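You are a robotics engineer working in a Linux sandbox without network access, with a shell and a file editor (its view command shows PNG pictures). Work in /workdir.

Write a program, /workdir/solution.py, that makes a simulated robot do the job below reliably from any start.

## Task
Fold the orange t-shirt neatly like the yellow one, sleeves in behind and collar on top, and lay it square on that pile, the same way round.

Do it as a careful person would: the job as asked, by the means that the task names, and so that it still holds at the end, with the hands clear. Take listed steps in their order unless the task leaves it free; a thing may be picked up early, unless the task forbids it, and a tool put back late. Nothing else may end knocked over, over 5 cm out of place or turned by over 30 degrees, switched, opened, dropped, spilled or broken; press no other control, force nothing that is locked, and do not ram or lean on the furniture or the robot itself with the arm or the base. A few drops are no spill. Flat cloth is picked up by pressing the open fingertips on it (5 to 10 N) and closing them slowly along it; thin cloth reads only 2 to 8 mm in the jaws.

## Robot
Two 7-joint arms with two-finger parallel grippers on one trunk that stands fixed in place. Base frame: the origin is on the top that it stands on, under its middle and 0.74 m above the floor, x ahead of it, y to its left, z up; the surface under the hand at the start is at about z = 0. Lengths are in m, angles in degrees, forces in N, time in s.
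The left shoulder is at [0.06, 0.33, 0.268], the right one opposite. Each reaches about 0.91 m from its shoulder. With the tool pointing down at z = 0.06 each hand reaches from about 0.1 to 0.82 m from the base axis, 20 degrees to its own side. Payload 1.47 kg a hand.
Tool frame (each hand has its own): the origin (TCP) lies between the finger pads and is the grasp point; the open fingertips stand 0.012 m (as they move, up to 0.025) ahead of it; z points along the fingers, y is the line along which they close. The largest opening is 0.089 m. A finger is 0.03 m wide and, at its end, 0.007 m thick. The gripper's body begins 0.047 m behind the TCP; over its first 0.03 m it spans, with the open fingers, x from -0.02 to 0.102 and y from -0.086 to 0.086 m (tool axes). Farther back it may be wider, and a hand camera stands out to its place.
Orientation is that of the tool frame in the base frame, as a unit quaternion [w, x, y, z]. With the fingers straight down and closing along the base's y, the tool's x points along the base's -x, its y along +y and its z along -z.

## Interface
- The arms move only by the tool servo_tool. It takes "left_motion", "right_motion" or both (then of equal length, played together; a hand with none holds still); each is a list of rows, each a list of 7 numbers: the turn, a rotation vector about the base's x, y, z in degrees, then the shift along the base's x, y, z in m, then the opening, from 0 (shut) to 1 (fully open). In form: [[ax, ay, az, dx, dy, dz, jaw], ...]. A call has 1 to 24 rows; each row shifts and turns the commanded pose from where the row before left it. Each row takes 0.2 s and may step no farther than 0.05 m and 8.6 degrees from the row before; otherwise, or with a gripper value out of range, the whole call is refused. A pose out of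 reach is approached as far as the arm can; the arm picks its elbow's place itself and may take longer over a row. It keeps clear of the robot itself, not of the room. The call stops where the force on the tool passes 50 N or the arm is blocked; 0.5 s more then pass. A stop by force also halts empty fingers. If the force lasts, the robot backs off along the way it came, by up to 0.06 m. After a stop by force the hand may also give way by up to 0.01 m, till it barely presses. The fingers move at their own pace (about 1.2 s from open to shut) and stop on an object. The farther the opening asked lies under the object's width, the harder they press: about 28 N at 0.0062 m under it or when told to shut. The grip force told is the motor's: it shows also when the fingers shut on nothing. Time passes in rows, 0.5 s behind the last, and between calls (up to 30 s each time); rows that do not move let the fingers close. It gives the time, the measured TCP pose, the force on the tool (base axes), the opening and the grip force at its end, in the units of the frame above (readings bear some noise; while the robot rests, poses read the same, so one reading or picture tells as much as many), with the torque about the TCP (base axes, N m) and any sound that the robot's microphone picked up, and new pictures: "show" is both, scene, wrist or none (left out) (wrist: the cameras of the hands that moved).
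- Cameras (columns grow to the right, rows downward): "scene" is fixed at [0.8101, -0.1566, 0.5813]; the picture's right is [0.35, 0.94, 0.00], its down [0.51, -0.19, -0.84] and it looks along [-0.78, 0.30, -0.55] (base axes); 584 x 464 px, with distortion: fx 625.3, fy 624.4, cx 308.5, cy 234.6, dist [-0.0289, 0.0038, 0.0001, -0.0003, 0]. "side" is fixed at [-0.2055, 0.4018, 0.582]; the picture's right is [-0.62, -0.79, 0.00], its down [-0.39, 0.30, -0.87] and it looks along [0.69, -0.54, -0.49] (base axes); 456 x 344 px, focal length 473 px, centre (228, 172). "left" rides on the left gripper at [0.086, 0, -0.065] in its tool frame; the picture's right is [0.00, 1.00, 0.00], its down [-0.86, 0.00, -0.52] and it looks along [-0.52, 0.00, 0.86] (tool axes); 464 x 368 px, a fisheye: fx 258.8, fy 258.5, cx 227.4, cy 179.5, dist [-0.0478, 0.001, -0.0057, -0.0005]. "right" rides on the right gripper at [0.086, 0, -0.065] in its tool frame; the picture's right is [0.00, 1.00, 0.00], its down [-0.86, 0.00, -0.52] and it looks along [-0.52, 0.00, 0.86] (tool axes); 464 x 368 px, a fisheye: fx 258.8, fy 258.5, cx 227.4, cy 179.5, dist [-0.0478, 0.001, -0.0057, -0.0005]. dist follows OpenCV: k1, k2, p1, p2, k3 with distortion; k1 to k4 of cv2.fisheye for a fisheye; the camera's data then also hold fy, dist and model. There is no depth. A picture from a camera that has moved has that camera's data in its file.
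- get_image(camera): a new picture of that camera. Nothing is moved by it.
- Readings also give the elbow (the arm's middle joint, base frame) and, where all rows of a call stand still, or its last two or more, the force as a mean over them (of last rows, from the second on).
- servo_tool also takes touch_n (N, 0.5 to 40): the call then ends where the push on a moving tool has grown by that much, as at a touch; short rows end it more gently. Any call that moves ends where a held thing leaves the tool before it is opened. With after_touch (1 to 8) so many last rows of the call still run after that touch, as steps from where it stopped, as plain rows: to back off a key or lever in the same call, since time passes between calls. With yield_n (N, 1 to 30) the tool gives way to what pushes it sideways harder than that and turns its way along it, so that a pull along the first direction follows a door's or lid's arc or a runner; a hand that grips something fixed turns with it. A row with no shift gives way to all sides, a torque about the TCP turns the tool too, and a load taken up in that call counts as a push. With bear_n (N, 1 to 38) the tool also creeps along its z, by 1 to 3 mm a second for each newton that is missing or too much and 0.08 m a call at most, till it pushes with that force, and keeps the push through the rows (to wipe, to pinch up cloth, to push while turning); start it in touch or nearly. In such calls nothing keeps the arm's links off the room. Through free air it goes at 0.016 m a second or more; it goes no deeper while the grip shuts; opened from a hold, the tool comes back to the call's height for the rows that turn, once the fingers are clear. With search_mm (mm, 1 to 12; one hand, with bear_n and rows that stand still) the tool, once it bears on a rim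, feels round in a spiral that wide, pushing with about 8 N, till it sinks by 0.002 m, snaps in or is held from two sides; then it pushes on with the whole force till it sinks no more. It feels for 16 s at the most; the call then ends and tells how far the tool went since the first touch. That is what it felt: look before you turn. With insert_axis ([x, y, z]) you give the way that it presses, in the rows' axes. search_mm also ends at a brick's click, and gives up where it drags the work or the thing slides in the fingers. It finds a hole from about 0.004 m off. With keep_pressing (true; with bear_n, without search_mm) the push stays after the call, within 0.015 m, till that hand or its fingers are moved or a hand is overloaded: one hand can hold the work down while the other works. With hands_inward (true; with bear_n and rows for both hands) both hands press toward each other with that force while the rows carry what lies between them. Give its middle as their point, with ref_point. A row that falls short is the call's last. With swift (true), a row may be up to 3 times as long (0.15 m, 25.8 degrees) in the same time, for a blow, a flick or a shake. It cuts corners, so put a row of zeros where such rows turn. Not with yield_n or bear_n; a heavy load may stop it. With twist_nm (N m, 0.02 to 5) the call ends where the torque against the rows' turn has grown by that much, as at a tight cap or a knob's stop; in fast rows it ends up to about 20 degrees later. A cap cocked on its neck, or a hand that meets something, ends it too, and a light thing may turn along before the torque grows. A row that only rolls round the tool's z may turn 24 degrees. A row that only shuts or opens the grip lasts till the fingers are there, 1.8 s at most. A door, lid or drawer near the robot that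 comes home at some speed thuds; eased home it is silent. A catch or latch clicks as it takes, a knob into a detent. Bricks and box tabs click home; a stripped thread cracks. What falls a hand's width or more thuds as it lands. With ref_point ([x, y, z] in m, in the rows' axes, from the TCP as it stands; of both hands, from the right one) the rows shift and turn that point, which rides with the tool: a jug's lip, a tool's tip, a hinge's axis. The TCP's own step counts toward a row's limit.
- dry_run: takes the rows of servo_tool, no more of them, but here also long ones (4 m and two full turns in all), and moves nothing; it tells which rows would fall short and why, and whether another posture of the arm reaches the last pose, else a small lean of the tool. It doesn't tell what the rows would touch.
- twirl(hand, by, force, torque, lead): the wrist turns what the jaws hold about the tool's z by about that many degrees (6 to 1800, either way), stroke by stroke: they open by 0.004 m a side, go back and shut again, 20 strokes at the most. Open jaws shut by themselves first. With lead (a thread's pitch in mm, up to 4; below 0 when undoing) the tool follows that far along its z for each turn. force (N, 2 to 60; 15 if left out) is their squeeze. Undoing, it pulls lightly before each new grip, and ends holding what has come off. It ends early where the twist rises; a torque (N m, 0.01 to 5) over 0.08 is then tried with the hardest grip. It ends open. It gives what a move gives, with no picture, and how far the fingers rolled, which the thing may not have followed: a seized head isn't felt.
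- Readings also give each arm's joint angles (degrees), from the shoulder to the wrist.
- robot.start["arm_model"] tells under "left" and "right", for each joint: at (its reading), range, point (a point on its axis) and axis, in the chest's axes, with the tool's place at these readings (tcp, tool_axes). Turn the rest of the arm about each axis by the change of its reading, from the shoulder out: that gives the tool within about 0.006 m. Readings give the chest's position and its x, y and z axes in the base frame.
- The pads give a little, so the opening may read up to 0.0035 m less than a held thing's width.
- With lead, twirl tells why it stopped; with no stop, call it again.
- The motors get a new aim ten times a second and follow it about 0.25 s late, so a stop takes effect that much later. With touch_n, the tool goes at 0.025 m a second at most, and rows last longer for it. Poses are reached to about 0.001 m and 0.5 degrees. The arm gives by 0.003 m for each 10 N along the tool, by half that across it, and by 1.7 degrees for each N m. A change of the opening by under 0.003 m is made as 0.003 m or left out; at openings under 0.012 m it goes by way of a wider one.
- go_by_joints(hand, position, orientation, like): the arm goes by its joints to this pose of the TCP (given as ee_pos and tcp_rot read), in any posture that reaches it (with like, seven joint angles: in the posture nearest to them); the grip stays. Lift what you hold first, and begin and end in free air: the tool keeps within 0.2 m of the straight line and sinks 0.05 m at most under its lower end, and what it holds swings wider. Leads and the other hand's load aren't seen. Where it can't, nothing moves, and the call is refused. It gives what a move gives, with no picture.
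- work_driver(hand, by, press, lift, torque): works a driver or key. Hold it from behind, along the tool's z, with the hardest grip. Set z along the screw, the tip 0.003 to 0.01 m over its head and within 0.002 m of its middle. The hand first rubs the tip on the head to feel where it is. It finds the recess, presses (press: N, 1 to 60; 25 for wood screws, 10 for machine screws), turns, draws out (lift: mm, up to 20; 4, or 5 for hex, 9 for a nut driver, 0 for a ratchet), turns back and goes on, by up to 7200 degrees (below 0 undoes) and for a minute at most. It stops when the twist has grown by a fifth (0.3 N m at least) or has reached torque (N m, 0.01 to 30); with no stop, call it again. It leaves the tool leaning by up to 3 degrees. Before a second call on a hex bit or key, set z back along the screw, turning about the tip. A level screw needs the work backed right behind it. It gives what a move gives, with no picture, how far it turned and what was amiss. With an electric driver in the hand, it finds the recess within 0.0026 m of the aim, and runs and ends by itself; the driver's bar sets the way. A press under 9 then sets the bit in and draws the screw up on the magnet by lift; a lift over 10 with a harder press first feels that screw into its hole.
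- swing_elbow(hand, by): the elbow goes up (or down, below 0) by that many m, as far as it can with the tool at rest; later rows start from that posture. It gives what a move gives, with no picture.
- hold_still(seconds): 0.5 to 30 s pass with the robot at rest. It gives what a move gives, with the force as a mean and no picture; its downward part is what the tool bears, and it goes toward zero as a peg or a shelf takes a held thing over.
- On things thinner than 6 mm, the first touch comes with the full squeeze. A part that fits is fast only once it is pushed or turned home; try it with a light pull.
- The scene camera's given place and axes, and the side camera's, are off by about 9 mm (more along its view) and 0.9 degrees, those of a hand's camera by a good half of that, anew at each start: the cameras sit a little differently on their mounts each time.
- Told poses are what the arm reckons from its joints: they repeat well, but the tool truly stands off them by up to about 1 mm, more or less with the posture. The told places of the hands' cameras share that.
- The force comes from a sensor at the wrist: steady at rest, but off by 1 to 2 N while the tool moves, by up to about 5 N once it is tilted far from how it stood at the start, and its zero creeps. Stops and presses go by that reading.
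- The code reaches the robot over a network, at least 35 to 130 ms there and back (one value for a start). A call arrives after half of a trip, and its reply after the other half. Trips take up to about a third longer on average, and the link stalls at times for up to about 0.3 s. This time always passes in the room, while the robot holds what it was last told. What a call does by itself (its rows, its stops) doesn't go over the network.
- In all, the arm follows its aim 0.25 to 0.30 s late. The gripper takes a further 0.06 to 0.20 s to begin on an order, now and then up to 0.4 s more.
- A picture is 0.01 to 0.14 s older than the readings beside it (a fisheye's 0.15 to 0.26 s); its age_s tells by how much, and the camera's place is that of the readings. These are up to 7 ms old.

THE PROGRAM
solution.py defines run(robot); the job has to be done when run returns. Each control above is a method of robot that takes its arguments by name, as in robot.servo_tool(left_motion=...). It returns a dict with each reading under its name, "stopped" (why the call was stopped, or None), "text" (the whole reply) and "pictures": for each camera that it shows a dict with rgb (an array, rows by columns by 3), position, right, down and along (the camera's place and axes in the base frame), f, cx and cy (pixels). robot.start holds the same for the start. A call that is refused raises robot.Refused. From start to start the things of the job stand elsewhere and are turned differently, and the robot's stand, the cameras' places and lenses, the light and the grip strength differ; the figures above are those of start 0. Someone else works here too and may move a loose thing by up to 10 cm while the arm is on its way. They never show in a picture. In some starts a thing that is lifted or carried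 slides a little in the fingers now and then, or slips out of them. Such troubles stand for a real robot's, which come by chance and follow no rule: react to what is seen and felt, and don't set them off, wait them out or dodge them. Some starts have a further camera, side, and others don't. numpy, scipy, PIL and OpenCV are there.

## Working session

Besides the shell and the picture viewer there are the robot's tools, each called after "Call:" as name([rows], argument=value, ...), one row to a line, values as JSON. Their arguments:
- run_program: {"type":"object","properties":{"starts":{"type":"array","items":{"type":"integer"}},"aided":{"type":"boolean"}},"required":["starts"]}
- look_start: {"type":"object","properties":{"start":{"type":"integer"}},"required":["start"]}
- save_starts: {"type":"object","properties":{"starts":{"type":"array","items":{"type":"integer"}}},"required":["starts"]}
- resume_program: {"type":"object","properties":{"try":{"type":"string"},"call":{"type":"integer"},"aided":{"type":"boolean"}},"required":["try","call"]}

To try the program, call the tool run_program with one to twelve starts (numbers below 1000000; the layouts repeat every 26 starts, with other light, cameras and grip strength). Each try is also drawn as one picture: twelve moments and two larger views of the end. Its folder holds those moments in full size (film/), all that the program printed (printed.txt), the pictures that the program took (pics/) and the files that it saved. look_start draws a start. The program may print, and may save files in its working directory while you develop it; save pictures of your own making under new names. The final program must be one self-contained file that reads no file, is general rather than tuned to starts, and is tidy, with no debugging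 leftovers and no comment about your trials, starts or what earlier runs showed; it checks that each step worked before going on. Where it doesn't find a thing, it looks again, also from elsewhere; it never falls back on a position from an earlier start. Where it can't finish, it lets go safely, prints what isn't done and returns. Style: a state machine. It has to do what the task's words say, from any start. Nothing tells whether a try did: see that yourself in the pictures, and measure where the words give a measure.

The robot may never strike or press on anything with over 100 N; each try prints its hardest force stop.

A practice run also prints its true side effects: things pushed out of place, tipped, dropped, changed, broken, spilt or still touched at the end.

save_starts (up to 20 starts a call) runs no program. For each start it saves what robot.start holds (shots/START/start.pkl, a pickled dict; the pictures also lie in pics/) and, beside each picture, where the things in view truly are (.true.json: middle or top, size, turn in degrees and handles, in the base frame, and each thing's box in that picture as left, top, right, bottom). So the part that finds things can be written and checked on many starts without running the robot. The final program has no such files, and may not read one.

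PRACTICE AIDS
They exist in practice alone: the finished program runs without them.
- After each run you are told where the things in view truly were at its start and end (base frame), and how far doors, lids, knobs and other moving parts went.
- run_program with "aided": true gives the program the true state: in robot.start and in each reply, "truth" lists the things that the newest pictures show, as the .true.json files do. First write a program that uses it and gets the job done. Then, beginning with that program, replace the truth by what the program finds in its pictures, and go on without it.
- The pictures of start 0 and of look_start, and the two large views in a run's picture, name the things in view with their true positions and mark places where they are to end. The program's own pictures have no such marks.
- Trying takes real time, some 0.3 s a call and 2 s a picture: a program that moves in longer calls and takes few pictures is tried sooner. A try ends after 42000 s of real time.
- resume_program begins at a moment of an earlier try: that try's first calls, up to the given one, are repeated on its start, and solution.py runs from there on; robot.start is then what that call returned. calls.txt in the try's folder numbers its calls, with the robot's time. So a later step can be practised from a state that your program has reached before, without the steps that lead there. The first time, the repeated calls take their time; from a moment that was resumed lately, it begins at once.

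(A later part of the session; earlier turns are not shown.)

```bash
cd /workdir && cat src/4_sight.py src/5_shirt.py
```

```text
# ---------------------------------------------------------------------------------------- seeing

EYE_HEIGHT = 0.58
EYE_PITCH = 17.0  # at this lean the part of the picture that the fingers leave free looks straight down
EYE_PLACE = np.array([0.086, 0.0, -0.065])
FINGER_OUTLINE = np.array([[0.2, 0.11], [0.56, 0.11], [0.9, 0.6], [0.9, 0.9], [0.0, 0.9], [0.0, 0.55], [0.22, 0.55]])


def eye_pose(hand, xy, turn=180.0, height=EYE_HEIGHT):
    """The pose that holds the hand's camera over a point, or as near to it as the arm allows."""
    out = xy - SHOULDERS[hand, :2]
    yaw = bearing(out) + turn
    pose = np.array([0, 0, 0, yaw, *(-EYE_PITCH * heading(yaw))])
    eye = SHOULDERS[hand, :2] + unit(out) * np.clip(norm(out), 0.36, 0.64)
    place = np.r_[eye, height] - attitude(pose).apply(EYE_PLACE)[0]
    return stance(hand, place[:2], place[2], yaw, pose[4:])[0]


class View:
    """A picture from a hand's camera, with its colours taken relative to the table's."""

    def __init__(self, picture, trim=(0.0, 0.0)):
        self.picture = picture
        self.eye = np.array(picture["position"], float)
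        self.axes = self.trimmed_axes(trim)

        rgb = np.log(cv2.GaussianBlur(picture["rgb"].astype(np.float32), (0, 0), 0.7) + 8)
        rows, columns = np.indices(rgb.shape[:2])
        radius = np.hypot(columns - picture["cx"], rows - picture["cy"]) / picture["f"]
        clear = (radius < 0.95).astype(np.uint8)
        for side in (1, -1):
            corners = FINGER_OUTLINE * [side, 1] * picture["f"] + [picture["cx"], picture["cy"]]
            cv2.fillPoly(clear, [corners.astype(np.int32)], 0)
        colour = rgb[..., :2] - rgb[..., 1:]
        warmth = colour.sum(-1)
        low, high = np.percentile(warmth[(clear > 0) & (radius < 0.7)], (8, 30))
        table = np.median(colour[(clear > 0) & (warmth >= low) & (warmth <= high)], 0)
        self.layers = np.dstack([colour - table, clear]).astype(np.float32)

    def trimmed_axes(self, trim):
        told = np.array([self.picture[name] for name in ("right", "down", "along")], float)
        return Rotation.from_rotvec([*trim, 0], degrees=True).as_matrix() @ told

    def pixels(self, points):
        x, y, z = np.moveaxis((points - self.eye) @ self.axes.T, -1, 0)
        off_axis = np.hypot(x, y) + 1e-9
        angle = np.minimum(np.arctan2(off_axis, z), 1.5)
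        scale = angle * np.polyval([*self.picture["dist"][3::-1], 1], angle ** 2) / off_axis
        return (self.picture["cx"] + self.picture["f"] * x * scale, self.picture["cy"] + self.picture["fy"] * y * scale)

    def from_above(self, grid, z):
        """What the picture shows of the cells of a level plane."""
        columns, rows = self.pixels(np.dstack([grid.xy, np.full(grid.xy.shape[:2], z)]))
        return Colours(cv2.remap(self.layers, columns.astype(np.float32), rows.astype(np.float32), cv2.INTER_LINEAR))


class Colours:
    """Masks from the logarithms of red over green and of green over blue, which are 0 on the table."""

    def __init__(self, layers):
        self.layers = layers
        red, green, clear = np.moveaxis(layers, -1, 0)
        self.warmth = warmth = red + green
        self.seen = clear > 0.99
        self.table = self.seen & (abs(warmth) < 0.2) & (abs(red) < 0.17) & (abs(green) < 0.12)
        self.orange = self.seen & (warmth > 0.85) & (red > 0.4 * warmth) & (red < 0.68 * warmth)
        self.yellow = self.seen & (warmth > 0.62) & (red > 0.17 * warmth) & (red < 0.35 * warmth)
        self.green = self.seen & (green > 0.25) & (red < 0.3 * green - 0.02)
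        self.warm = self.seen & (warmth > 0.58) & (red > 0.36 * warmth)

    def completed(self, other):
        return Colours(np.where(self.seen[..., None], self.layers, other.layers))


def camera_trim(views, grid, known):
    """The small turn of a camera at which its pictures, taken as it turned on the spot, agree best."""
    shared = known & grid.grown(np.all([view.from_above(grid, 0.015).seen for view in views], 0), -0.03)

    def mismatch(trim):
        maps = []
        for view in views:
            view.axes = view.trimmed_axes(trim)
            maps.append(cv2.GaussianBlur(np.clip(view.from_above(grid, 0.015).warmth, 0.35, 0.8), (0, 0), 1.5)[shared])
        return np.var(maps, 0).sum()

    found = optimize.minimize(mismatch, np.zeros(2), method="Nelder-Mead",
                              options={"initial_simplex": [[0, 0], [0.6, 0], [0, 0.6]], "xatol": 0.02, "fatol": 1.0})
    return found.x if norm(found.x) < 3 else np.zeros(2)


def largest(mask, weights=None):
    labels, count = ndimage.label(mask)
    if not count:
        return mask
    sizes = ndimage.sum(mask if weights is None else weights, labels, range(1, count + 1))
    return (labels == 1 + np.argmax(sizes)) & (sizes.max() > 0)


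def shirt_mask(grid, colours, allowed):
    """The cells of the orange shirt, its print included."""
    core = grid.opened(colours.orange & allowed, 0.004)
    cloth = grid.opened(colours.warm & allowed, 0.006) | core | (colours.green & allowed)
    cloth = grid.grown(grid.grown(cloth, 0.003), -0.002)
    cloth = ndimage.binary_fill_holes(largest(cloth, core))
    rim = grid.grown(cloth, 0.006) & (colours.warm | colours.green)
    return grid.opened(ndimage.binary_fill_holes(grid.grown(cloth, -0.003) | rim), 0.003)


def yellow_mask(grid, colours, allowed):
    return grid.grown(ndimage.binary_fill_holes(largest(grid.opened(colours.yellow & allowed, 0.004))), 0.002)


class Room:
    """A map of the table: where it is free, where tall things stand, where the shirt and the pile lie."""

    TALL = 0.3  # what is not table, shirt or pile is taken to be this tall
    grid = Grid((-0.1, -0.9), (0.95, 0.9), 0.005)

    def __init__(self, views=()):
        grid = self.grid
        self.pile_top = 0.05
        self.tall = self.low = self.floor = np.zeros(grid.xy.shape[:2], np.float32)
        self.shirt = self.pile = self.allowed = np.zeros(grid.xy.shape[:2], bool)
        if not views:
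            return
        level = [view.from_above(grid, 0.0) for view in views]
        raised = [view.from_above(grid, 0.02) for view in views]
        free = grid.opened(np.any([c.table for c in level], 0), 0.008)
        free = largest(free)
        top = np.zeros(free.shape, np.uint8)
        if free.any():
            cv2.fillConvexPoly(top, cv2.convexHull(np.argwhere(free)[:, ::-1].astype(np.int32)), 1)
        inner = grid.grown(top > 0, -0.01) & ~grid.grown(free, -0.01)

        def agreed(masks):
            return inner & (np.sum(masks, 0) >= np.maximum(0.45 * np.sum([c.seen for c in raised], 0), 1))

        robot = np.min([norm(grid.xy - place) for place in (*SHOULDERS[:, :2], (0, 0))], 0) - 0.065
        self.shirt = ndimage.binary_fill_holes(largest(grid.opened(
            agreed([c.orange | c.green for c in raised]), 0.008), agreed([c.orange for c in raised])))
        self.pile = ndimage.binary_fill_holes(largest(grid.opened(agreed([c.yellow for c in raised]), 0.008)))
        near_pile = grid.grown(self.pile, 0.045) & ~free & ~self.shirt
        near_shirt = grid.grown(self.shirt, 0.025) & ~near_pile
        other = grid.opened(~(free | near_pile | near_shirt | self.shirt), 0.007) | (robot < 0)
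        tall = other & (robot > 0.07) & (grid.xy[..., 0] > 0.1)
        self.tall = grid.distance(grid.opened(tall, 0.007))
        self.low = grid.distance(self.pile | grid.opened(near_pile, 0.007))
        self.floor = np.minimum(grid.distance(other), self.low)
        self.allowed = grid.grown(top > 0, 0.01) & ~grid.grown(other, -0.01)

    def gap(self, field, height, balls, radii):
        aside = np.maximum(self.grid.read(field, balls[..., :2]), 0)
        return (np.hypot(aside, np.maximum(balls[..., 2] - height, 0)) - radii).min(-1)

    def tall_gap(self, balls, radii):
        return self.gap(self.tall, self.TALL, balls, radii)

    def low_gap(self, balls, radii):
        over_table = (balls[..., 2] - radii)[..., 1:].min(-1) - 0.008  # the first ball is the fingertips
        return np.minimum(self.gap(self.low, self.pile_top, balls, radii), over_table)

    def height(self, places):
        """How high the ground may be under the fingers at these places."""
        return self.pile_top * (self.grid.read(self.low, places).min() < 0.03)

    def middle(self, mask):
        return self.grid.xy[mask].mean(0)


# ------------------------------------------------------------------------ the shape of the shirt

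# The flat shirt, across and along from the middle of its hem. Only the half to the left is listed.
BODY_HALF, BODY_LENGTH = 0.156, 0.42
EDGES = {"hem": [(0, 0), (BODY_HALF, 0)],
         "side": [(BODY_HALF, 0), (BODY_HALF, 0.22)],
         "shoulder": [(0.143, 0.372), (0.062, 0.403)],
         "neck": [(0.062, 0.403), (0.05, BODY_LENGTH), (0.03, 0.409), (0, 0.405)]}
BODY = [(BODY_HALF, 0), (BODY_HALF, 0.366), (0.062, 0.403), (0.05, BODY_LENGTH), (0.03, 0.409)]
SLEEVE = [(BODY_HALF, 0.2), (0.255, 0.2), (0.255, 0.33), (BODY_HALF, 0.38)]  # wherever it may droop to


def outline():
    """Points along the edges that a flat shirt shows, with their outward normals and names."""
    points, normals, names = [], [], []
    for (name, corners), side in itertools.product(EDGES.items(), (1, -1)):
        for a, b in zip(np.array(corners), np.array(corners[1:])):
            count = int(round(norm(b - a) / 0.011))
            points += [(a + (b - a) * (k + 0.5) / count) * [side, 1] for k in range(count)]
            normals += [unit(b - a)[::-1] * [side, -1]] * count
            names += [name + "+-"[side < 0]] * count
    return np.array(points), np.array(normals), np.array(names)


class Pattern:
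    grid = Grid((-0.4, -0.2), (0.4, 0.6), 0.004)
    points, normals, names = outline()

    def __init__(self):
        self.body = self.grid.distance(self.filled([BODY + [(-a, b) for a, b in BODY[::-1]]]))
        self.sleeves = self.grid.distance(self.filled([SLEEVE, [(-a, b) for a, b in SLEEVE]]))
        self.whole = np.minimum(self.body, self.sleeves)
        self.area = (self.body < 0).sum() * self.grid.cell ** 2

    def filled(self, polygons):
        image = np.zeros(self.grid.xy.shape[:2], np.uint8)
        for corners in polygons:
            cells = np.round((np.array(corners) - self.grid.low) / self.grid.cell)
            cv2.fillPoly(image, [cells[:, ::-1].astype(np.int32)], 1)
        return image > 0


PATTERN = Pattern()


class Outline:
    """The shirt as seen from above."""

    def __init__(self, grid, mask, green):
        self.grid, self.mask = grid, mask
        self.cells = grid.xy[mask]
        self.middle = self.cells.mean(0)
        self.area = len(self.cells) * grid.cell ** 2
        self.print_cells = grid.xy[mask & grid.opened(green, 0.003)]
        self.shows_print = len(self.print_cells) * grid.cell ** 2 > 4e-4
        self.depth = grid.distance(mask)
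        self.slope = unit(np.stack(np.gradient(cv2.GaussianBlur(self.depth, (0, 0), 0.004 / grid.cell)), -1))
        self.rim = self.cells[self.depth[mask] > -grid.cell]

    def matches(self, frames, slack, scale=(1, 1)):
        """For each frame and each point of the pattern's edges, how well the outline follows it."""
        frames = np.atleast_2d(frames)[:, None]
        xy = on_table(frames, *(PATTERN.points * scale).T)
        normals = on_table(frames * [0, 0, 1], *PATTERN.normals.T)
        facing = sum(self.grid.read(self.slope[..., k], xy) * normals[..., k] for k in (0, 1))
        return np.exp(-(self.grid.read(self.depth, xy) / slack) ** 2) * np.clip(facing, 0, 1) ** 4

    def score(self, frames, slack, scale=(1, 1), folded=()):
        """How well the pattern's edges show, but for its folded sides, less the share of cloth that lies off it."""
        cells = self.cells[::len(self.cells) // 211 + 1]
        places = np.stack(in_frame(np.atleast_2d(frames)[:, None], cells), -1) / scale
        outside = np.clip(PATTERN.grid.read(PATTERN.whole, places) / 0.015, 0, 1).mean(-1)
        showing = (np.outer(folded, PATTERN.points[:, 0]) < 0.07).all(0)
        return self.matches(frames, slack, scale)[:, showing].mean(-1) - 1.5 * outside

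    def refined(self, frame, scale=(1, 1), folded=()):
        """The best fit near a frame; as the cloth may be a little stretched or gathered, its scale may vary."""
        def varied(step):
            return frame + step[:3] * (0.01, 0.01, 3.0), np.clip(scale + 0.02 * step[3:], (0.94, 0.92), (1.04, 1.05))

        def misfit(step):
            moved, scaled = varied(step)
            return (0.05 if folded else 0.002) * (step[3:] ** 2).sum() - self.score(moved, 0.012, scaled, folded)[0]

        found = optimize.minimize(misfit, np.zeros(5), method="Nelder-Mead",
                                  options={"initial_simplex": np.r_[np.zeros((1, 5)), np.eye(5)], "xatol": 0.05})
        return Fit(self, *varied(found.x), -found.fun)

    def fit(self, expected=None):
        """The pattern as it best covers the outline; a fit in about the expected direction is favoured."""
        def favour(direction):
            return 0.2 * (expected is not None and abs(wrap(direction - expected)) < 45)

        shifts = np.mgrid[-0.06:0.061:0.015, -0.06:0.061:0.015].reshape(2, -1).T
        rough = []
        for direction in range(0, 360, 6):
            frames = np.c_[self.middle + shifts - 0.215 * heading(direction), np.full(len(shifts), direction)]
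            scores = self.score(frames, 0.018) + favour(direction)
            rough.append((scores.max(), *frames[np.argmax(scores)]))
        rough = np.array(rough)
        peaks = rough[(rough[:, 0] >= np.roll(rough[:, 0], 1)) & (rough[:, 0] >= np.roll(rough[:, 0], -1))]
        fits = [self.refined(peak[1:]) for peak in peaks[np.argsort(-peaks[:, 0])[:3]]]
        return max(fits, key=lambda fit: fit.score + favour(fit.frame[2]))

    def tip(self, direction, cells=None):
        """The farthest point of the outline in a direction."""
        cells = self.rim if cells is None else cells
        far = cells @ unit(np.asarray(direction))
        return cells[far > far.max() - 0.003].mean(0)

    def inside(self, xy, depth, within=0.03):
        """The nearest place to xy that lies so deep in the cloth."""
        for wanted in (depth, 0.6 * depth, 0):
            cells = self.cells[self.depth[self.mask] <= -wanted]
            if len(cells) and (norm(cells - xy).min() < within + wanted or not wanted):
                return cells[np.argmin(norm(cells - xy))]

    def reach(self, frame, side, low, high):
        """How far the cloth reaches out to this side of the frame, between two places along it."""
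        across, along = in_frame(frame, self.rim)
        return (side * across)[(along > low) & (along < high)].max(initial=0) + self.grid.cell / 2

    def notches(self):
        """The cells that lie in the hollows of the outline."""
        hull = np.zeros(self.mask.shape, np.uint8)
        cv2.fillConvexPoly(hull, cv2.convexHull(np.argwhere(self.mask)[:, ::-1].astype(np.int32)), 1)
        return self.grid.xy[(hull > 0) & (self.depth > 0.002)]

    def corners(self):
        """The tips that stand out from the outline."""
        hull = cv2.approxPolyDP(cv2.convexHull(self.rim.astype(np.float32)), 0.012, True)
        return hull[:, 0].astype(float)


class Fit:
    """The pattern laid over an outline, and how well its parts agree."""

    def __init__(self, shape, frame, scale, score):
        self.frame, self.scale, self.score = frame, scale, score
        matches = shape.matches(frame, 0.012, scale)[0]
        self.parts = {name: matches[PATTERN.names == name].mean() for name in set(PATTERN.names)}
        places = np.stack(in_frame(frame, shape.cells), -1) / scale
        body = PATTERN.grid.read(PATTERN.body, places)
        self.cover = (body < 0).sum() * shape.grid.cell ** 2 / (PATTERN.area * np.prod(scale))
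        sleeve = (body > 0.006) & (PATTERN.grid.read(PATTERN.sleeves, places) < 0)
        self.sleeves = [(sleeve & (side * places[:, 0] > 0)).sum() * shape.grid.cell ** 2 for side in (1, -1)]

    def is_flat(self, least_score):
        return self.score > least_score and self.cover > 0.95 and min(self.sleeves) > 8e-4

    def shows_hem(self):
        return self.score > 0.45 and all(self.parts["hem" + side] > 0.65 and self.parts["side" + side] > 0.3
                                         for side in "+-")


class Box:
    """The rectangle that a folded shape fills. Its frame lies in the middle of the near end."""

    def __init__(self, shape, direction, spread=15):
        rim = shape.rim - shape.middle
        normals = np.stack([shape.grid.read(shape.slope[..., k], shape.rim) for k in (0, 1)], -1)

        def sides(angle):
            ways = heading(angle + np.array([0, 90, 180, 270]))
            reach, facing = rim @ ways.T, normals @ ways.T > 0.8
            edges = np.array([np.median(r[f]) if f.any() else r.max() for r, f in zip(reach.T, facing.T)])
            return edges + shape.grid.cell / 2, reach - edges

        angle = min(direction + np.arange(-spread, spread + 0.1, 0.5), key=lambda a: abs(sides(a)[1].max(1)).mean())
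        (far, left, near, right), beyond = sides(angle)
        self.frame = np.r_[on_table([*shape.middle, angle], (left - right) / 2, -near), angle]
        self.width, self.length = left + right, far + near
        self.middle = on_table(self.frame, 0, self.length / 2)
        self.proud = beyond.max(0)  # how far anything stands out at the far end, left, near end and right
        self.fill = shape.area / (self.width * self.length)

    def bounds(self):
        """Frame, width and length of the rectangle that takes in all that stands out."""
        far, left, near, right = self.proud
        return (np.r_[on_table(self.frame, (left - right) / 2, -near), self.frame[2]],
                self.width + left + right, self.length + far + near)
```

```bash
cd /workdir && cat src/7_eyes.py src/8_hands.py
```

```text
# ------------------------------------------------------------------------------ going to look

STATIONS = ((0.36, 0.16), (0.42, 0.45))  # of the left camera; the right one stands opposite
FAR_STATIONS = ((0.62, 0.2), (0.2, 0.7))


class Eyes:
    """The hands' cameras, and the map of the room that they give."""

    def __init__(self, arms):
        self.arms = arms
        self.room = Room()
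        self.trims = np.zeros((2, 2))

    def view(self, hand):
        reply = self.arms.robot.get_image(camera=HANDS[hand])
        return View(reply["pictures"][HANDS[hand]], self.trims[hand])

    def go_to(self, poses):
        self.arms.get_ready(self.room, poses, 100, 0.25)
        self.arms.travel(self.room, poses, jaw=1.0)

    def survey(self):
        """Map the room, from farther out too if the shirt or the pile does not show."""
        views = []
        for stations in (STATIONS, FAR_STATIONS):
            for x, y in stations:
                poses = np.array([eye_pose(hand, np.array([x, side * y])) for hand, side in enumerate((1, -1))])
                self.go_to(poses)
                views += [self.view(hand) for hand in (0, 1)]
            self.room = Room(views)
            if self.room.shirt.any() and self.room.pile.any():
                break
        keep("room", room_image(self.room))  #DEV

    def look(self, hand, xy, turn=180.0):
        options = np.array([[eye_pose(hand, xy, turn), aside][::1 - 2 * hand] for aside in parking(self.room, 1 - hand)])
        self.go_to(options[np.argmin(strain(self.room, options).round())])
        return self.view(hand)

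    def looks(self, xy):
        """Views of a place from above, the best first."""
        hands = np.argsort(abs(norm(xy - SHOULDERS[:, :2]) - 0.48))
        for turn, hand in itertools.product((180.0, 110.0, 250.0), hands):
            try:
                yield self.look(int(hand), xy, turn)
            except Setback:
                continue

    def calibrate(self, xy):
        """Trim each camera by turning it over an easy spot from which it sees this place."""
        grid = Grid(xy - 0.45, xy + 0.45, 0.004)
        known = self.room.grid.read(self.room.allowed.astype(float), grid.xy) > 0.99
        turns = (90.0, 180.0, 270.0)
        for hand in (0, 1):
            def awkwardness(spot):
                poses = np.array([eye_pose(hand, spot, turn) for turn in turns])
                return arm_strain(self.room, hand, poses)[0].max() + 20 * norm(spot - xy)

            spot = min(SHOULDERS[hand, :2] + 0.46 * heading(np.arange(-60, 61, 6)), key=awkwardness)
            self.trims[hand] = camera_trim([self.look(hand, spot, turn) for turn in turns], grid, known)
        log("trims", self.trims.ravel())  #DEV

    def outline(self, xy, z, mask_of, least_area):
        """The outline of a thing round xy at this height, from as many views as it takes to see it whole."""
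        grid = Grid(xy - 0.42, xy + 0.42, 0.002)
        allowed = self.room.grid.read(self.room.allowed.astype(float), grid.xy) > 0.5
        colours = None
        for view in self.looks(xy):
            first = view if colours is None else first  #DEV
            seen = view.from_above(grid, z)
            colours = colours.completed(seen) if colours else seen
            mask = mask_of(grid, colours, allowed)
            if mask.sum() * grid.cell ** 2 > least_area and colours.seen[grid.grown(mask, 0.008)].all():
                shape = Outline(grid, mask, colours.green)
                shape.view, shape.z = first, z  #DEV
                return shape
        raise Setback("a shirt does not show whole")

    def shirt(self, xy, z=0.005):
        shape = self.outline(xy, z, shirt_mask, 0.008)
        return shape if norm(shape.middle - xy) < 0.07 else self.outline(shape.middle, z, shirt_mask, 0.008)

    def pile(self, top):
        """The pile. Its collar is at the end where the neck makes a notch in the yellow shirt's outline."""
        shape = self.outline(self.room.middle(self.room.pile), top - 0.011, yellow_mask, 0.02)
        longest = np.linalg.svd(shape.cells - shape.middle, full_matrices=False)[2][0]
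        box = Box(shape, bearing(longest), 25)
        along = in_frame(box.frame, shape.notches())[1]
        ends = [(along < 0.03).sum(), (along > box.length - 0.03).sum()]
        if ends[0] > ends[1]:
            box = Box(shape, box.frame[2] + 180, 2)
        keep("pile", shape_image(shape, box=box))  #DEV
        log("pile", box.middle, wrap(box.frame[2]), box.width, box.length, "z", top, "ends", np.array(ends), "fill", box.fill, box.proud)  #DEV
        return Pile(*box.bounds(), top)


# ------------------------------------------------------------------------------- handling cloth

FINGER_HALF_WIDTH = 0.015
WIDEST = {"hem": 0.15, "blind": 0.18}  # half the distance to which the hands part to draw the shirt taut
TRAILING_LEAN = 20.0  # as cloth is put down the fingers point back along it, so that its end falls flat


def by_fingertips(leg, hands):
    """The leg shifted so that leaning fingers meet the table where upright ones would."""
    leg = leg.copy()
    for hand in hands:
        closing, ahead = heading(leg[:, hand, 3] + 90), heading(leg[:, hand, 3])
        roll, pitch = (np.radians((leg[:, hand, 4:] * axis).sum(-1)) for axis in (closing, ahead))
        leg[:, hand, :2] -= TIP * np.sin(roll)[:, None] * closing
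        leg[:, hand, 2] += TIP * (np.cos(np.hypot(roll, pitch)) - 1) + 0.8 * FINGER_HALF_WIDTH * abs(np.sin(pitch))
    return leg


def raised(pose, by):
    return pose + np.eye(len(pose))[2] * by


def arc(start, end, height, count=13):
    """Rows from start to end, with z in the third column going over an arc of this height."""
    angles = np.linspace(0, np.pi, count)
    rows = start + np.outer((1 - np.cos(angles)) / 2, end - start)
    rows[:, 2] += height * np.sin(angles)
    return rows


def trailing(way, count):
    return -TRAILING_LEAN * np.outer(np.clip(np.linspace(-0.5, 1.2, count), 0, 1), unit(way))


class Hands:
    """The ways to take up cloth and put it down."""

    def __init__(self, arms, eyes):
        self.arms, self.eyes = arms, eyes

    def choose(self, plans, care=0.0, hands_of=lambda plan: (0, 1)):
        """Of plans (cost, legs, levels, ...) in rising cost, the one that the arms can follow best, eased."""
        tried = []
        for plan in plans:
            if len(tried) >= 8 or tried and min(tried)[0] < plan[0] + 2:
                break
            path, worst = eased_path(self.eyes.room, plan[1], plan[2], hands_of(plan), care=care)
            path = [by_fingertips(leg, hands_of(plan)) for leg in path]
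            tried.append((plan[0] + worst, len(tried), worst, path, plan))
        log("choose", np.array([(t[4][0], t[2]) for t in tried]).round(1).tolist())  #DEV
        for _, _, worst, path, plan in sorted(tried):
            if worst < BLOCKED:
                self.arms.get_ready(self.eyes.room, path[0][0], 45, 0.09)
                if any(self.arms.in_reach(approach + path)
                       for approach in self.arms.routes(self.eyes.room, path[0][0])[:2]):
                    return path, plan
        raise Setback("the arms cannot make this move")

    def pinch(self, hands, down, opening):
        """Go down this leg, press the open fingertips on the cloth and close them."""
        self.arms.travel(self.eyes.room, down[0], jaw=opening)
        if not self.arms.move([down], hands=hands, stride=0.02, touch_n=9) and not self.arms.at(down[-1]):
            raise Setback("a hand fell short")
        self.arms.grip(hands, (opening, opening / 2, 0), bear_n=7)
        if not self.holds(hands):
            raise Setback("the fingers caught no cloth")

    def holds(self, hands):
        return self.arms.widths[list(hands)].min() > EMPTY

    def put_down(self, hands, leg, way, opening=0.35, stride=0.045):
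        """Carry the cloth along the leg, let go and draw the fingers off it."""
        self.arms.follow([leg], hands=hands, stride=stride)
        held = self.holds(hands)
        self.arms.grip(hands, (opening, opening))
        away = np.repeat(self.arms.poses[None], 2, 0)
        for hand in hands:
            away[:, hand, :3] += np.c_[np.outer((0.018, 0.03), unit(way)), (0.015, 0.07)]
        self.arms.move([away[:1], away[1:]], hands=hands, stride=0.025)
        if not held:
            raise Setback("the cloth slipped from the fingers")

    def alone(self, courses, level):
        """The hand, and its leg, that can best follow one of these courses of points while the other keeps aside."""
        room, plans = self.eyes.room, []
        for rows, hand, turn in itertools.product(courses, (0, 1), (180, 130, 230)):
            poses = stance(hand, rows[:, :2], rows[:, 2], bearing(rows[:, :2] - SHOULDERS[hand, :2]) + turn, 0.0, level)
            legs = [np.stack([poses, np.tile(aside, (len(poses), 1))][::1 - 2 * hand], 1)
                    for aside in parking(room, 1 - hand)]
            costs = [strain(room, leg).max() for leg in legs]
            leg = legs[np.argmin(np.round(costs))]
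            plans.append((min(costs) / BLOCKED, [leg[:3], leg[3:]], [1, level[3:]], hand))
        path, (*_, hand) = self.choose(sorted(plans, key=lambda plan: plan[0]), hands_of=lambda plan: plan[3:])
        return hand, path

    def drag(self, start, end):
        """Take the cloth at one point and carry it to another."""
        rows = np.r_[between(raised(start, 0.05), start, 3), arc(start, end, 0.3)]
        hand, (down, over) = self.alone([rows], np.r_[1, 1, 1, np.linspace(1, 0, len(rows) - 3)])
        self.pinch((hand,), down, 0.4)
        self.put_down((hand,), over, end[:2] - start[:2])

    def feel(self, places):
        """The height of what lies at one of these places, by a light touch of the shut fingertips."""
        arms = self.arms
        hand, (down, _) = self.alone([between([*xy, 0.17], [*xy, 0.11], 6) for xy in places], np.ones(6))
        arms.travel(self.eyes.room, down[0], jaw=0.0)
        deep = down[-1:].copy()
        deep[:, hand, 2] -= 0.11
        arms.move([down], hands=(hand,), touch_n=3) or arms.move([deep], hands=(hand,), stride=0.002, touch_n=3)
        lean = np.radians(norm(arms.poses[hand, 4:]))
        height = arms.poses[hand, 2] - TIP * np.cos(lean) - FINGER_HALF_WIDTH * np.sin(lean)
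        arms.move([down[:1]], jaw=0.4, hands=(hand,))
        return height

    def fold(self, starts, ends, heights, care):
        """Take the cloth at two points and fold it over to two others, in arcs of these heights."""
        room, way = self.eyes.room, (ends - starts).mean(0)[:2]
        arcs = np.stack([arc(*parts) for parts in zip(starts, ends, heights)], 1)
        level = np.linspace(1, 0, len(arcs))
        plans = []
        for order, turns in itertools.product((1, -1), TURNS):
            points = arcs[:, ::order]
            over = pair_at(points[:, 0, :2], points[:, 1, :2], 0.0)
            over[:, 2], over[:, 3] = points[..., 2].mean(1), wrap(over[:, 3], over[0, 3])
            legs = [pair_stance(between(raised(over[0], 0.05), over[0], 3), turns, 1.0),
                    pair_stance(over, turns, level, trailing(way, len(over)))]
            legs[1][..., 2] = points[..., 2]
            plans.append((pair_cost(room, over[[0, -1]], turns, level[[0, -1]], care).max() / BLOCKED, legs, [1, level]))
        (down, over), _ = self.choose(sorted(plans, key=lambda plan: plan[0])[:5], care)
        self.pinch((0, 1), down, 0.4)
        self.put_down((0, 1), over, way, stride=0.03)

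    def hanging(self, cost, pick, over, course, turns):
        """The plan to take cloth up at the pair pose pick, lift it by way of over, and lay it along the course."""
        room = self.eyes.room
        up = np.r_[between(pick, over, 7)[:-1], between(over, np.r_[course[0, :4], pick[4]], 7)]
        level = np.clip(np.linspace(1, -2, len(up)), 0, 1)
        legs = [pair_stance(between(raised(pick, 0.05), pick, 3), turns, 1.0), pair_stance(up, turns, level),
                self.laying_leg(course, turns)]
        swept = np.concatenate([between(*leg[:, :2], 5) for leg in legs[1][3:]])
        cost += tightness(room.grid.read(room.tall, swept).min() + 0.01, 0.12, 4)
        return cost, legs, [1, level, 0], course, turns

    @staticmethod
    def laying_leg(course, turns):
        return pair_stance(course, turns, 0.0, trailing(course[-1, :2] - course[0, :2], len(course)))

    def stretch(self, most):
        """Part the hands till the cloth between them is taut; give half their distance."""
        arms = self.arms
        line = arms.poses[0, :2] - arms.poses[1, :2]
        outward = np.zeros((2, 6))
        outward[:, :2] = np.outer((1, -1), unit(line))
        leg = arms.poses + np.arange(0, max(most - norm(line) / 2, 0.001), 0.0025)[:, None, None] * outward
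        leg = leg[:max(np.cumprod(strain(self.eyes.room, leg) < BLOCKED).sum(), 1)]
        stopped = arms.move([leg], hands=(0, 1), stride=0.0025, touch_n=3) if len(leg) > 1 else None
        if stopped:
            arms.move([(arms.poses - 0.002 * outward)[None]], hands=(0, 1))
        tips = arms.poses[:, :3] + TIP * attitude(arms.poses).apply([0, 0, 1])
        return norm(tips[0] - tips[1]) / 2

    def hang(self, plans):
        """Hang the shirt from both hands, draw it taut and lay it out; give the grip and the course taken."""
        (down, up, lay), (*_, course, turns, grip) = self.choose(plans, 0.3)
        log("hang", grip, "pick", down[-1, :, :2].ravel(), "start", course[1], "end", course[-1], turns)  #DEV
        self.pinch((0, 1), down, 0.4)
        self.arms.follow([up], hands=(0, 1))
        if self.holds((0, 1)):
            taut = self.stretch(WIDEST[grip])
            log("taut", taut)  #DEV
            for half in np.linspace(taut, min(taut, course[0, 4]), 3):
                leg = self.laying_leg(np.c_[course[:, :4], np.full(len(course), half)], turns)
                (leg,), worst = eased_path(self.eyes.room, [leg], [0], start=self.arms.poses, care=0.3)
                leg = by_fingertips(leg, (0, 1))
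                if worst < BLOCKED and self.arms.in_reach([leg]):
                    lay = leg
                    break
        self.put_down((0, 1), lay, course[-1, :2] - course[0, :2])
        return grip, course

    def carry(self, plans):
        """Lift the folded shirt by its folded edge, let it come to rest and lay it down slowly."""
        (down, up, lay), (*_, course, turns) = self.choose(plans, PACKET_CARE)
        log("hang packet", "pick", down[-1, :, :2].ravel(), "start", course[0], "end", course[-1], turns)  #DEV
        self.pinch((0, 1), down, 0.55)
        self.arms.follow([up], hands=(0, 1), stride=0.03)
        self.arms.robot.hold_still(seconds=1.0)
        [self.arms.robot.get_image(camera=name) for name in HANDS]  #DEV
        self.put_down((0, 1), lay, course[-1, :2] - course[0, :2], stride=0.02)
```

```bash
cd /workdir && cat src/9_job.py src/0_dev.py; cat /tmp/bind2.py; cat tools/ed.py
```

```text
# --------------------------------------------------------------------------------------- the job

MOST_HANGS = 5
MOST_SETBACKS = 4


class Job:
    """A state machine: each state checks what the last one left, does one step and names the state to follow."""

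    def __init__(self, robot):
        self.arms = Arms(robot)
        self.eyes = Eyes(self.arms)
        self.hands = Hands(self.arms, self.eyes)
        self.pile = self.pile_top = self.planner = self.shape = self.fit = self.frame = None
        self.history = []  # the grips of the hangs since the shirt was last in disorder
        self.laid = None  # the direction in which the last hang should have left it
        self.folded = []  # its sides that are folded in
        self.hangs = self.setbacks = self.snags = 0
        self.random = np.random.default_rng(1)

    def prepare(self):
        self.arms.rise(0.38)
        self.eyes.survey()
        room = self.eyes.room
        if not (room.shirt.any() and room.pile.any()):
            raise Setback("the shirt or the pile is not to be seen")
        self.eyes.calibrate((room.middle(room.shirt) + room.middle(room.pile)) / 2)
        return self.gauge

    def gauge(self):
        """Feel how high the pile is."""
        self.eyes.survey()
        room = self.eyes.room
        places = room.grid.xy[room.grid.grown(room.pile, -0.05)]
        if not len(places):
            raise Setback("the pile is not to be seen")
        self.pile_top = self.hands.feel(places[::len(places) // 6 + 1])
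        log("felt", self.pile_top)  #DEV
        if self.pile_top < 0.008:
            raise Setback("the pile was not where it had been seen")
        return self.inspect

    def take_stock(self):
        """Map the room anew and measure the pile."""
        self.eyes.survey()
        if not (self.eyes.room.shirt.any() and self.eyes.room.pile.any()):
            raise Setback("the shirt or the pile is not to be seen")
        self.eyes.room.pile_top = self.pile_top
        self.pile = self.eyes.pile(self.pile_top)

    def inspect(self):
        """Tell whether the shirt lies flat and face down, at a place where it can be folded."""
        self.take_stock()
        if not (self.planner and self.planner.holds_for(self.eyes.room, self.pile)):
            self.planner = Planner(self.eyes.room, self.pile)
        self.shape = self.eyes.shirt(self.eyes.room.middle(self.eyes.room.shirt))
        self.fit = fit = self.shape.fit(self.laid)
        keep("look", shape_image(self.shape, fit))  #DEV
        stash("look", self.shape, fit=(fit.frame, fit.scale), room={k: v.astype(np.float16) if getattr(v, "dtype", 0) == np.float32 else v for k, v in vars(self.eyes.room).items()}, pile=vars(self.pile))  #DEV
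        log("fit", fit.frame, fit.scale, fit.score, fit.cover, np.array(fit.sleeves) * 1e4, "print", self.shape.shows_print, np.array([v for k, v in sorted(fit.parts.items())]).round(1), "foldcost", self.planner.fold_cost(fit.frame)[0])  #DEV
        if (self.lies_flat() and not self.shape.shows_print
                and self.planner.fold_cost(fit.frame, eased_cost)[0] < BLOCKED):
            self.folded, self.history, self.laid = [], [], None
            return self.fold_side
        return self.spread if self.hangs < MOST_HANGS else None

    def lies_flat(self):
        return self.fit.is_flat(max(0.83 - 0.02 * self.history.count("hem"), 0.74))

    def grips(self):
        """Pairs of places to hang the shirt by: the kind of grip, the places, and a doubt."""
        shape, fit = self.shape, self.fit
        in_vain = 0 if self.lies_flat() else len(list(itertools.takewhile("hem".__eq__, self.history[::-1])))
        across, along = HANGS["hem"][0]
        if fit.shows_hem() or fit.score > 0.55 and fit.cover > 0.8:
            corners = on_table(fit.frame, np.array([1, -1]) * across * fit.scale[0], along)
            yield "hem", [shape.inside(corner, 0.013) for corner in corners], 12 * in_vain
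        elif self.history[-1:] == ["blind"]:
            yield "hem", [shape.inside(shape.tip(heading(self.laid + turn)), 0.013) for turn in (135, -135)], 0
        tips = [shape.inside(corner, 0.015) for corner in shape.corners()]
        pairs = sorted(itertools.combinations(tips, 2), key=lambda pair: -norm(pair[0] - pair[1]))
        for rank, (a, b) in enumerate(pairs[:4 + self.snags]):
            yield "blind", [a, b], 30 + 5 * rank

    def hang_plans(self, grips):
        """Ways to hang and lay the shirt, the most promising first."""
        room, planner, face = self.eyes.room, self.planner, -1 if self.shape.shows_print else 1
        options = []
        for (grip, places, doubt), side, turns in itertools.product(grips, (1, -1), TURNS):
            pick = pair_at(*places[::side], PINCH_Z + room.height(places))
            strained = pair_cost(room, pick, turns, 1.0, 0.3)[0]
            if pick[4] < 0.06 or strained > 4 * BLOCKED:
                continue
            doubt += min(strained, 12 + strained / 20) + 200 * room.height(places) + self.random.uniform(0, 8 * self.snags)
            sides, choices = (((side * face, -side * face), planner.choices(side * face, turns)) if grip == "hem"
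                              else ((1, -1), planner.blind_choices(turns)))
            for laid_side, costs in zip(sides, choices):
                options += [(doubt + costs[place], grip, pick, laid_side, turns, planner.frames[place])
                            for place in planner.best_places(costs)]
        for cost, grip, pick, side, turns, frame in sorted(options, key=lambda option: option[0]):
            course = planner.course(frame, grip, side)
            over = np.r_[(2 * pick[:2] + course[0, :2]) / 3, course[0, 2], (2 * pick[3] + course[0, 3]) / 3, pick[4]]
            yield *self.hands.hanging(cost, pick, over, course, turns), grip

    def spread(self):
        """Hang the shirt from both hands and lay it out again."""
        if self.snags >= 2:
            return self.fetch
        plans = self.hang_plans(list(self.grips()))
        history, self.history, self.laid = self.history, [], None
        self.hangs += 1
        grip, course = self.hands.hang(plans)
        self.history, self.laid = history + [grip], bearing(HANGS[grip][1] * (course[-1] - course[0])[:2])
        self.snags = 0
        return self.inspect

    def fetch(self):
        """Where both hands cannot get at the shirt, pull it to the roomiest place with one."""
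        shape, room = self.shape, self.eyes.room
        places = self.planner.frames
        if not len(places):
            raise Setback("there is no room to spread the shirt")
        middles = on_table(places, 0, 0.21)
        goal = middles[np.argmin(self.planner.cramped(places) + 20 * norm(middles - (0.38, 0)))]
        tips = [shape.inside(corner, 0.015) for corner in shape.corners()]
        start = max(tips, key=lambda tip: min(room.grid.read(room.floor, tip), 0.1) + self.random.uniform(0, 0.03))
        self.snags, self.history, self.laid = 0, [], None
        self.hangs += 1
        self.hands.drag(np.r_[start, PINCH_Z + room.height(start)], np.r_[goal + 0.1 * unit(goal - start), 0.06])
        return self.inspect

    def fold_side(self):
        """Take a corner of the hem and the sleeve above it, and fold that side over onto the back."""
        half = self.pile.width / 2
        shape = self.eyes.shirt(on_table(self.fit.frame, 0, 0.21))
        self.fit = fit = shape.refined(self.fit.frame, self.fit.scale, self.folded)
        frame = fit.frame
        log("side", frame, fit.scale, fit.score, "extents", [[round(1000 * shape.reach(frame, s, u - 0.01, u + 0.01)) for u in (0.02, 0.08, 0.14, 0.2, 0.26, 0.32, 0.36)] for s in (1, -1)], in_frame(frame, shape.rim)[1].min(), in_frame(frame, shape.rim)[1].max())  #DEV
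        if fit.score < 0.5:
            return self.inspect
        side = -self.folded[0] if self.folded else 1
        along = in_frame(frame, shape.rim)[1]
        corner = on_table(frame, side * (shape.reach(frame, side, 0.01, 0.05) - 0.014), 0.02)
        cuff = shape.tip(heading(frame[2] + side * 80), shape.rim[(along > 0.25) & (along < 0.33)])
        starts = np.array([shape.inside(place, 0.013) for place in (corner, cuff)])
        across, along = in_frame(frame, starts)
        ends = on_table(frame, side * (2 * half + np.array([0.005, 0.026])) - across, along)
        log("flap", side, across, along, "to", in_frame(frame, ends)[0])  #DEV
        keep("flap", shape_image(shape, fit, marks=[*starts, *ends]))  #DEV
        stash("flap", shape, fit=(fit.frame, fit.scale))  #DEV
        self.hands.fold(np.c_[starts, (PINCH_Z, PINCH_Z)], np.c_[ends, (LAY_Z, LAY_Z + 0.004)], 0.38 * norm(ends - starts),
                        FLAP_CARE)
        self.folded.append(side)
        return self.halve if len(self.folded) == 2 else self.fold_side

    def halve(self):
        """Fold the hem up to the shoulders."""
        shape = self.eyes.shirt(on_table(self.fit.frame, 0, 0.21), 0.01)
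        box = Box(shape, self.fit.frame[2])
        length = box.length + box.proud[0]
        log("strip", box.frame, box.width, box.length, box.fill, box.proud, "extents", [[round(1000 * shape.reach(self.fit.frame, s, u - 0.01, u + 0.01)) for u in (0.02, 0.08, 0.14, 0.2, 0.26, 0.32, 0.36)] for s in (1, -1)])  #DEV
        keep("strip", shape_image(shape, box=box))  #DEV
        stash("strip", shape, fit=(self.fit.frame, self.fit.scale))  #DEV
        crease = length - self.pile.length + 0.012
        across = np.array([side * max(shape.reach(box.frame, side, 0.01, 0.04) - 0.016, 0.062) for side in (1, -1)])
        starts = on_table(box.frame, across, 0.014)
        ends = on_table(box.frame, across, min(2 * crease - 0.014, length - 0.035))
        self.hands.fold(np.c_[starts, (PINCH_Z + 0.002,) * 2], np.c_[ends, (0.05, 0.05)], (0.135, 0.135), PACKET_CARE / 2)
        self.frame = np.r_[on_table(box.frame, 0, crease), box.frame[2]]
        return self.stack

    def stack(self):
        """Take the folded shirt by its folded edge and turn it over onto the pile."""
        self.take_stock()
        shape = self.eyes.shirt(on_table(self.frame, 0, 0.11), 0.012)
        box = Box(shape, self.frame[2])
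        log("packet", box.frame, box.width, box.length, box.fill, box.proud)  #DEV
        keep("packet", shape_image(shape, box=box))  #DEV
        stash("packet", shape, frame=self.frame)  #DEV
        self.hands.carry(self.carry_plans(box, -1, 0.016, 0.0))
        return self.check

    def carry_plans(self, box, flip, inset, ground):
        half = max(box.width / 2 - 0.016, 0.062)
        plans = []
        for side, turns in itertools.product((1, -1), CLOSE_TURNS):
            pick = pair_on(box.frame, side * half, inset, ground + PINCH_Z + 0.006)
            course = self.pile.landing(flip * side, half)
            over = pair_on(box.frame, side * half, 0.09, course[0, 2])
            if max(abs(pick[3] - 90), abs(course[0, 3] - 90)) < 140:
                cost = pair_cost(self.eyes.room, np.array([pick, *course[[0, -1]]]), turns, (1, 0, 0), PACKET_CARE)
                plans.append(self.hands.hanging(cost.max() / BLOCKED, pick, over, course, turns))
        return sorted(plans, key=lambda plan: plan[0])

    def check(self):
        shape = self.eyes.shirt(self.pile.middle, self.pile.top + 0.01)
        box = Box(shape, self.pile.frame[2])
        log("result", np.array(in_frame(self.pile.frame, box.frame[:2])), wrap(box.frame[2] - self.pile.frame[2]), box.width, box.length, box.fill, box.proud)  #DEV
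        keep("result", shape_image(shape, box=self.pile))  #DEV
        stash("result", shape, pile=vars(self.pile))  #DEV
        if not hasattr(self, "again"):  #DEV
            self.again = 1  #DEV
            self.hands.carry(self.carry_plans(box, 1, 0.008, self.pile.top))  #DEV
            return self.check  #DEV
        return None

    def let_go(self):
        """Lower what the hands hold, open them and lift them clear."""
        arms = self.arms
        shut = [hand for hand in (0, 1) if arms.jaws[hand] < 0.05]
        if shut:
            low = arms.poses.copy()
            low[shut, 2] = np.minimum(low[shut, 2], 0.1)
            leg = between(arms.poses, low, 12)
            arms.move([leg[:max(np.cumprod(strain(self.eyes.room, leg) < 2 * BLOCKED).sum(), 1)]])
            arms.grip(shut, (0.4, 0.4))
        arms.rise(0.14)

    def run(self):
        state = self.prepare
        while state:
            log("STATE", state.__name__, self.arms.reading["time_s"])  #DEV
            try:
                state = state()
            except Setback as setback:
                log("SETBACK", setback)  #DEV
                self.let_go()
                self.setbacks += 1
                self.snags += 1
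                if self.setbacks > MOST_SETBACKS:
                    return
                state = self.inspect if state in (self.spread, self.fetch) else state


def run(robot):
    Job(robot).run()


def log(*a):
    with open("log.txt", "a") as f, np.printoptions(precision=3, suppress=True, linewidth=250):
        print(*[round(float(x), 3) if isinstance(x, (float, np.floating)) else x for x in a], file=f)


def log_move(arms, hands, aim, options):
    r = arms.reading
    log("  mv t=%.0f" % r["time_s"], r["stopped"] or "", *options, *[
        "| %s %s f%s w%.1f e%s j%s%s" % (HANDS[h][0], np.r_[arms.poses[h, :3] * 1000, arms.poses[h, 3:]].round().astype(int).tolist(),
                               np.round(r[HANDS[h] + "_contact_force"]).astype(int).tolist(), arms.widths[h] * 1000,
                               (arms.elbows[h] * 100).round().astype(int).tolist(), np.round(r[HANDS[h] + "_joint angles"]).astype(int).tolist(),
                               " SHORT %.0f" % (1000 * norm(aim[h, :3] - arms.poses[h, :3])) if norm(aim[h, :3] - arms.poses[h, :3]) > 0.01 else "")
        for h in hands])


def rgb_above(view, grid, z):
    c, r = view.pixels(np.dstack([grid.xy, np.full(grid.xy.shape[:2], z)]))
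    return cv2.remap(np.ascontiguousarray(view.picture["rgb"][..., ::-1]), c.astype(np.float32), r.astype(np.float32), cv2.INTER_CUBIC)


def room_image(room):
    im = np.full((*room.tall.shape, 3), 225, np.uint8)
    im[room.floor < 0] = 170
    im[room.tall < 0] = (110, 60, 60)
    im[room.low < 0] = (200, 255, 255)
    im[room.pile] = (0, 220, 220)
    im[room.shirt] = (0, 120, 255)
    return im


def stash(name, shape, **more):
    import pickle
    pickle.dump(dict(picture=shape.view.picture, axes=shape.view.axes, z=shape.z, low=shape.grid.low, mask=np.packbits(shape.mask), size=shape.mask.shape, **more), open("s%02d_%s.pkl" % (keep.__defaults__[0][0], name), "wb"))


def keep(name, im, n=[0]):
    n[0] += 1
    cv2.imwrite("k%02d_%s.png" % (n[0], name), im)
    log("  pic", n[0], name)


def shape_image(shape, fit=None, marks=(), box=None):
    g = shape.grid
    im = rgb_above(shape.view, g, shape.z)
    P = lambda p: (int(round((p[1] - g.low[1]) / g.cell)), int(round((p[0] - g.low[0]) / g.cell)))
    for p in shape.rim[::5]:
        im[P(p)[::-1]] = (255, 255, 255)
    if fit is not None:
        for p, m in zip(on_table(fit.frame, *(PATTERN.points * fit.scale).T), shape.matches(fit.frame, 0.012, fit.scale)[0]):
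            cv2.circle(im, P(p), 1, (0, 255, 0) if m > 0.5 else (255, 0, 0), -1)
    if box is not None:
        c = on_table(box.frame, np.array([1, 1, -1, -1]) * box.width / 2, np.array([0, 1, 1, 0]) * box.length)
        for p in c:
            cv2.drawMarker(im, P(p), (255, 0, 0), cv2.MARKER_CROSS, 7)
        cv2.circle(im, P(on_table(box.frame, 0, box.length + 0.02)), 2, (0, 0, 255), -1)
    for p in marks:
        cv2.circle(im, P(p), 3, (255, 0, 255), 1)
    c = P(shape.middle); r = 150
    im = cv2.copyMakeBorder(im, r, r, r, r, 0)[c[1]:c[1] + 2 * r, c[0]:c[0] + 2 * r].copy()
    if fit is not None:
        cv2.putText(im, "%.2f c%.2f s%.0f,%.0f" % (fit.score, fit.cover, fit.sleeves[0] * 1e4, fit.sleeves[1] * 1e4), (3, im.shape[0] - 6), 0, 0.7, (255, 255, 255), 2)
    return im
import sys,time; sys.path.insert(0,'/workdir/tools')
import lib; from lib import *
from sheet import sheet
import pickle
import os; V=os.environ.get('V','')
if 'c' in V:
    def cramped(self,frames):
        rd=lambda fld,rim:self.room.grid.read(fld,on_table(frames[:,None],*rim.T)).min(1)
        hard=np.where(self.room.low<=self.room.floor+1e-6,np.maximum(self.room.floor,np.minimum(self.room.tall,.05)),self.room.floor)
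        return tightness(rd(hard,BODY_RIM)+.012,.06,4)+tightness(rd(hard,SLEEVE_RIM)+.05,.075,4)+tightness(rd(self.room.low,BODY_RIM*[.64,1])+.012,.1,12)
    Planner.cramped=cramped
for k in [int(a) for a in sys.argv[1:]]:
    r,pile=pickle.load(open(f'/tmp/world{k}.pkl','rb')); t=time.time(); p=Planner(r,pile)
    def parts(F,co):
        def c(pairs,turns,lv,care): return co(r,pair_stance(pairs,turns,lv),lv,care)
        def move(s,e,turns,care): return np.maximum(c(s,turns,1.,care),c(e,turns,0.,care))
        two=[];one=[]
        for side in (1,-1):
            picks=[on_table(F,side*a,b) for a,b in FLAP_GRIPS]; puts=[on_table(F,side*(.189-a),b) for a,b in FLAP_GRIPS]
            z=.03+.042*(np.minimum(*[r.grid.read(r.low,x) for x in picks])<.03)
            two.append(np.min([move(pair_at(*picks[::o],z),pair_at(*puts[::o],.04),t_,1.5) for o,t_ in itertools.product((1,-1),TURNS)],0))
            o=0
            for a,b in zip(picks,puts):
                o=o+np.min([np.maximum(*[arm_strain(r,h,stance(h,x,z,wrist_yaw(h,a,F[:,2]+y),0.,lv))[0] for x,lv in ((a,1.),(b,0.))]) for h in (0,1) for y in (0,180)],0)
            one.append(o+8)
        hv=[];mv=[];pk=[]
        for d in (0,.1,.2) if 'e' in V else (0,):
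          h_=[];p_=[];m_=[]
          for side,turns in itertools.product((1,-1),CLOSE_TURNS):
            hem,mid,top=(pair_on(F,side*.066,a,.04) for a in (.015,.2-d,.36-d))
            x=move(hem,top,turns,3)
            if d: x=np.maximum(x,c(pair_on(F,side*.066,.015-d,.04),turns,0.,3))+4+tightness(r.grid.read(r.floor,on_table(F[:,None],*np.array([(a,b) for a in (-.09,0,.09) for b in (-d,-d/2)]).T)).min(1),.03,4)
            h_.append(x); cc=c(mid,turns,1.,6); p_.append(cc); m_.append(cc+p.landings.get((-side,turns),500))
          hv.append(0*F[:,0]); pk.append(np.min(h_,0)+np.min(p_,0)); mv.append(np.min(h_,0)+np.min(m_,0))
        lay=np.min([np.max([c(x,t_,0.,.3) for x in p.course(F,'hem',s)[[1,7,-1]]],0) for s in (1,-1) for t_ in TURNS],0)
        return dict(cr=p.cramped(F),lay=lay,two=two[0]+two[1],any=np.minimum(two,one).sum(0),halve=np.min(hv,0),pick=np.min(pk,0),mv=np.min(mv,0))
    C=parts(p.frames,rough_cost); tot=C['cr']+C['lay']+C['any']+C['halve']+np.minimum(C['pick']+15,C['mv']); F=p.frames[np.argsort(tot)[:200]]; t=time.time()
    C=parts(F,eased_cost); base=C['cr']+C['lay']+C['halve']; s=''
    for n,v in dict(two=base+C['two']+C['mv'],any=base+C['any']+C['mv'],two_free=base+C['two']+C['pick'],any_free=base+C['any']+C['pick']).items():
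        i=np.argmin(v); s+=f" | {n} {(v<100).sum()} {v[i]:.0f} {F[i].round(2).tolist()}"
    print(k,s,'%.0fs'%(time.time()-t),flush=True)
def sub(f,a,b,n=1):
    t=open(f).read(); assert t.count(a)>=1,(f,a[:50]); open(f,'w').write(t.replace(a,b) if n==0 else t.replace(a,b,n))
def cut(f,a,b,new):
    t=open(f).read(); i=t.index(a); j=t.index(b,i) if b else len(t); open(f,'w').write(t[:i]+new+t[j:])
```

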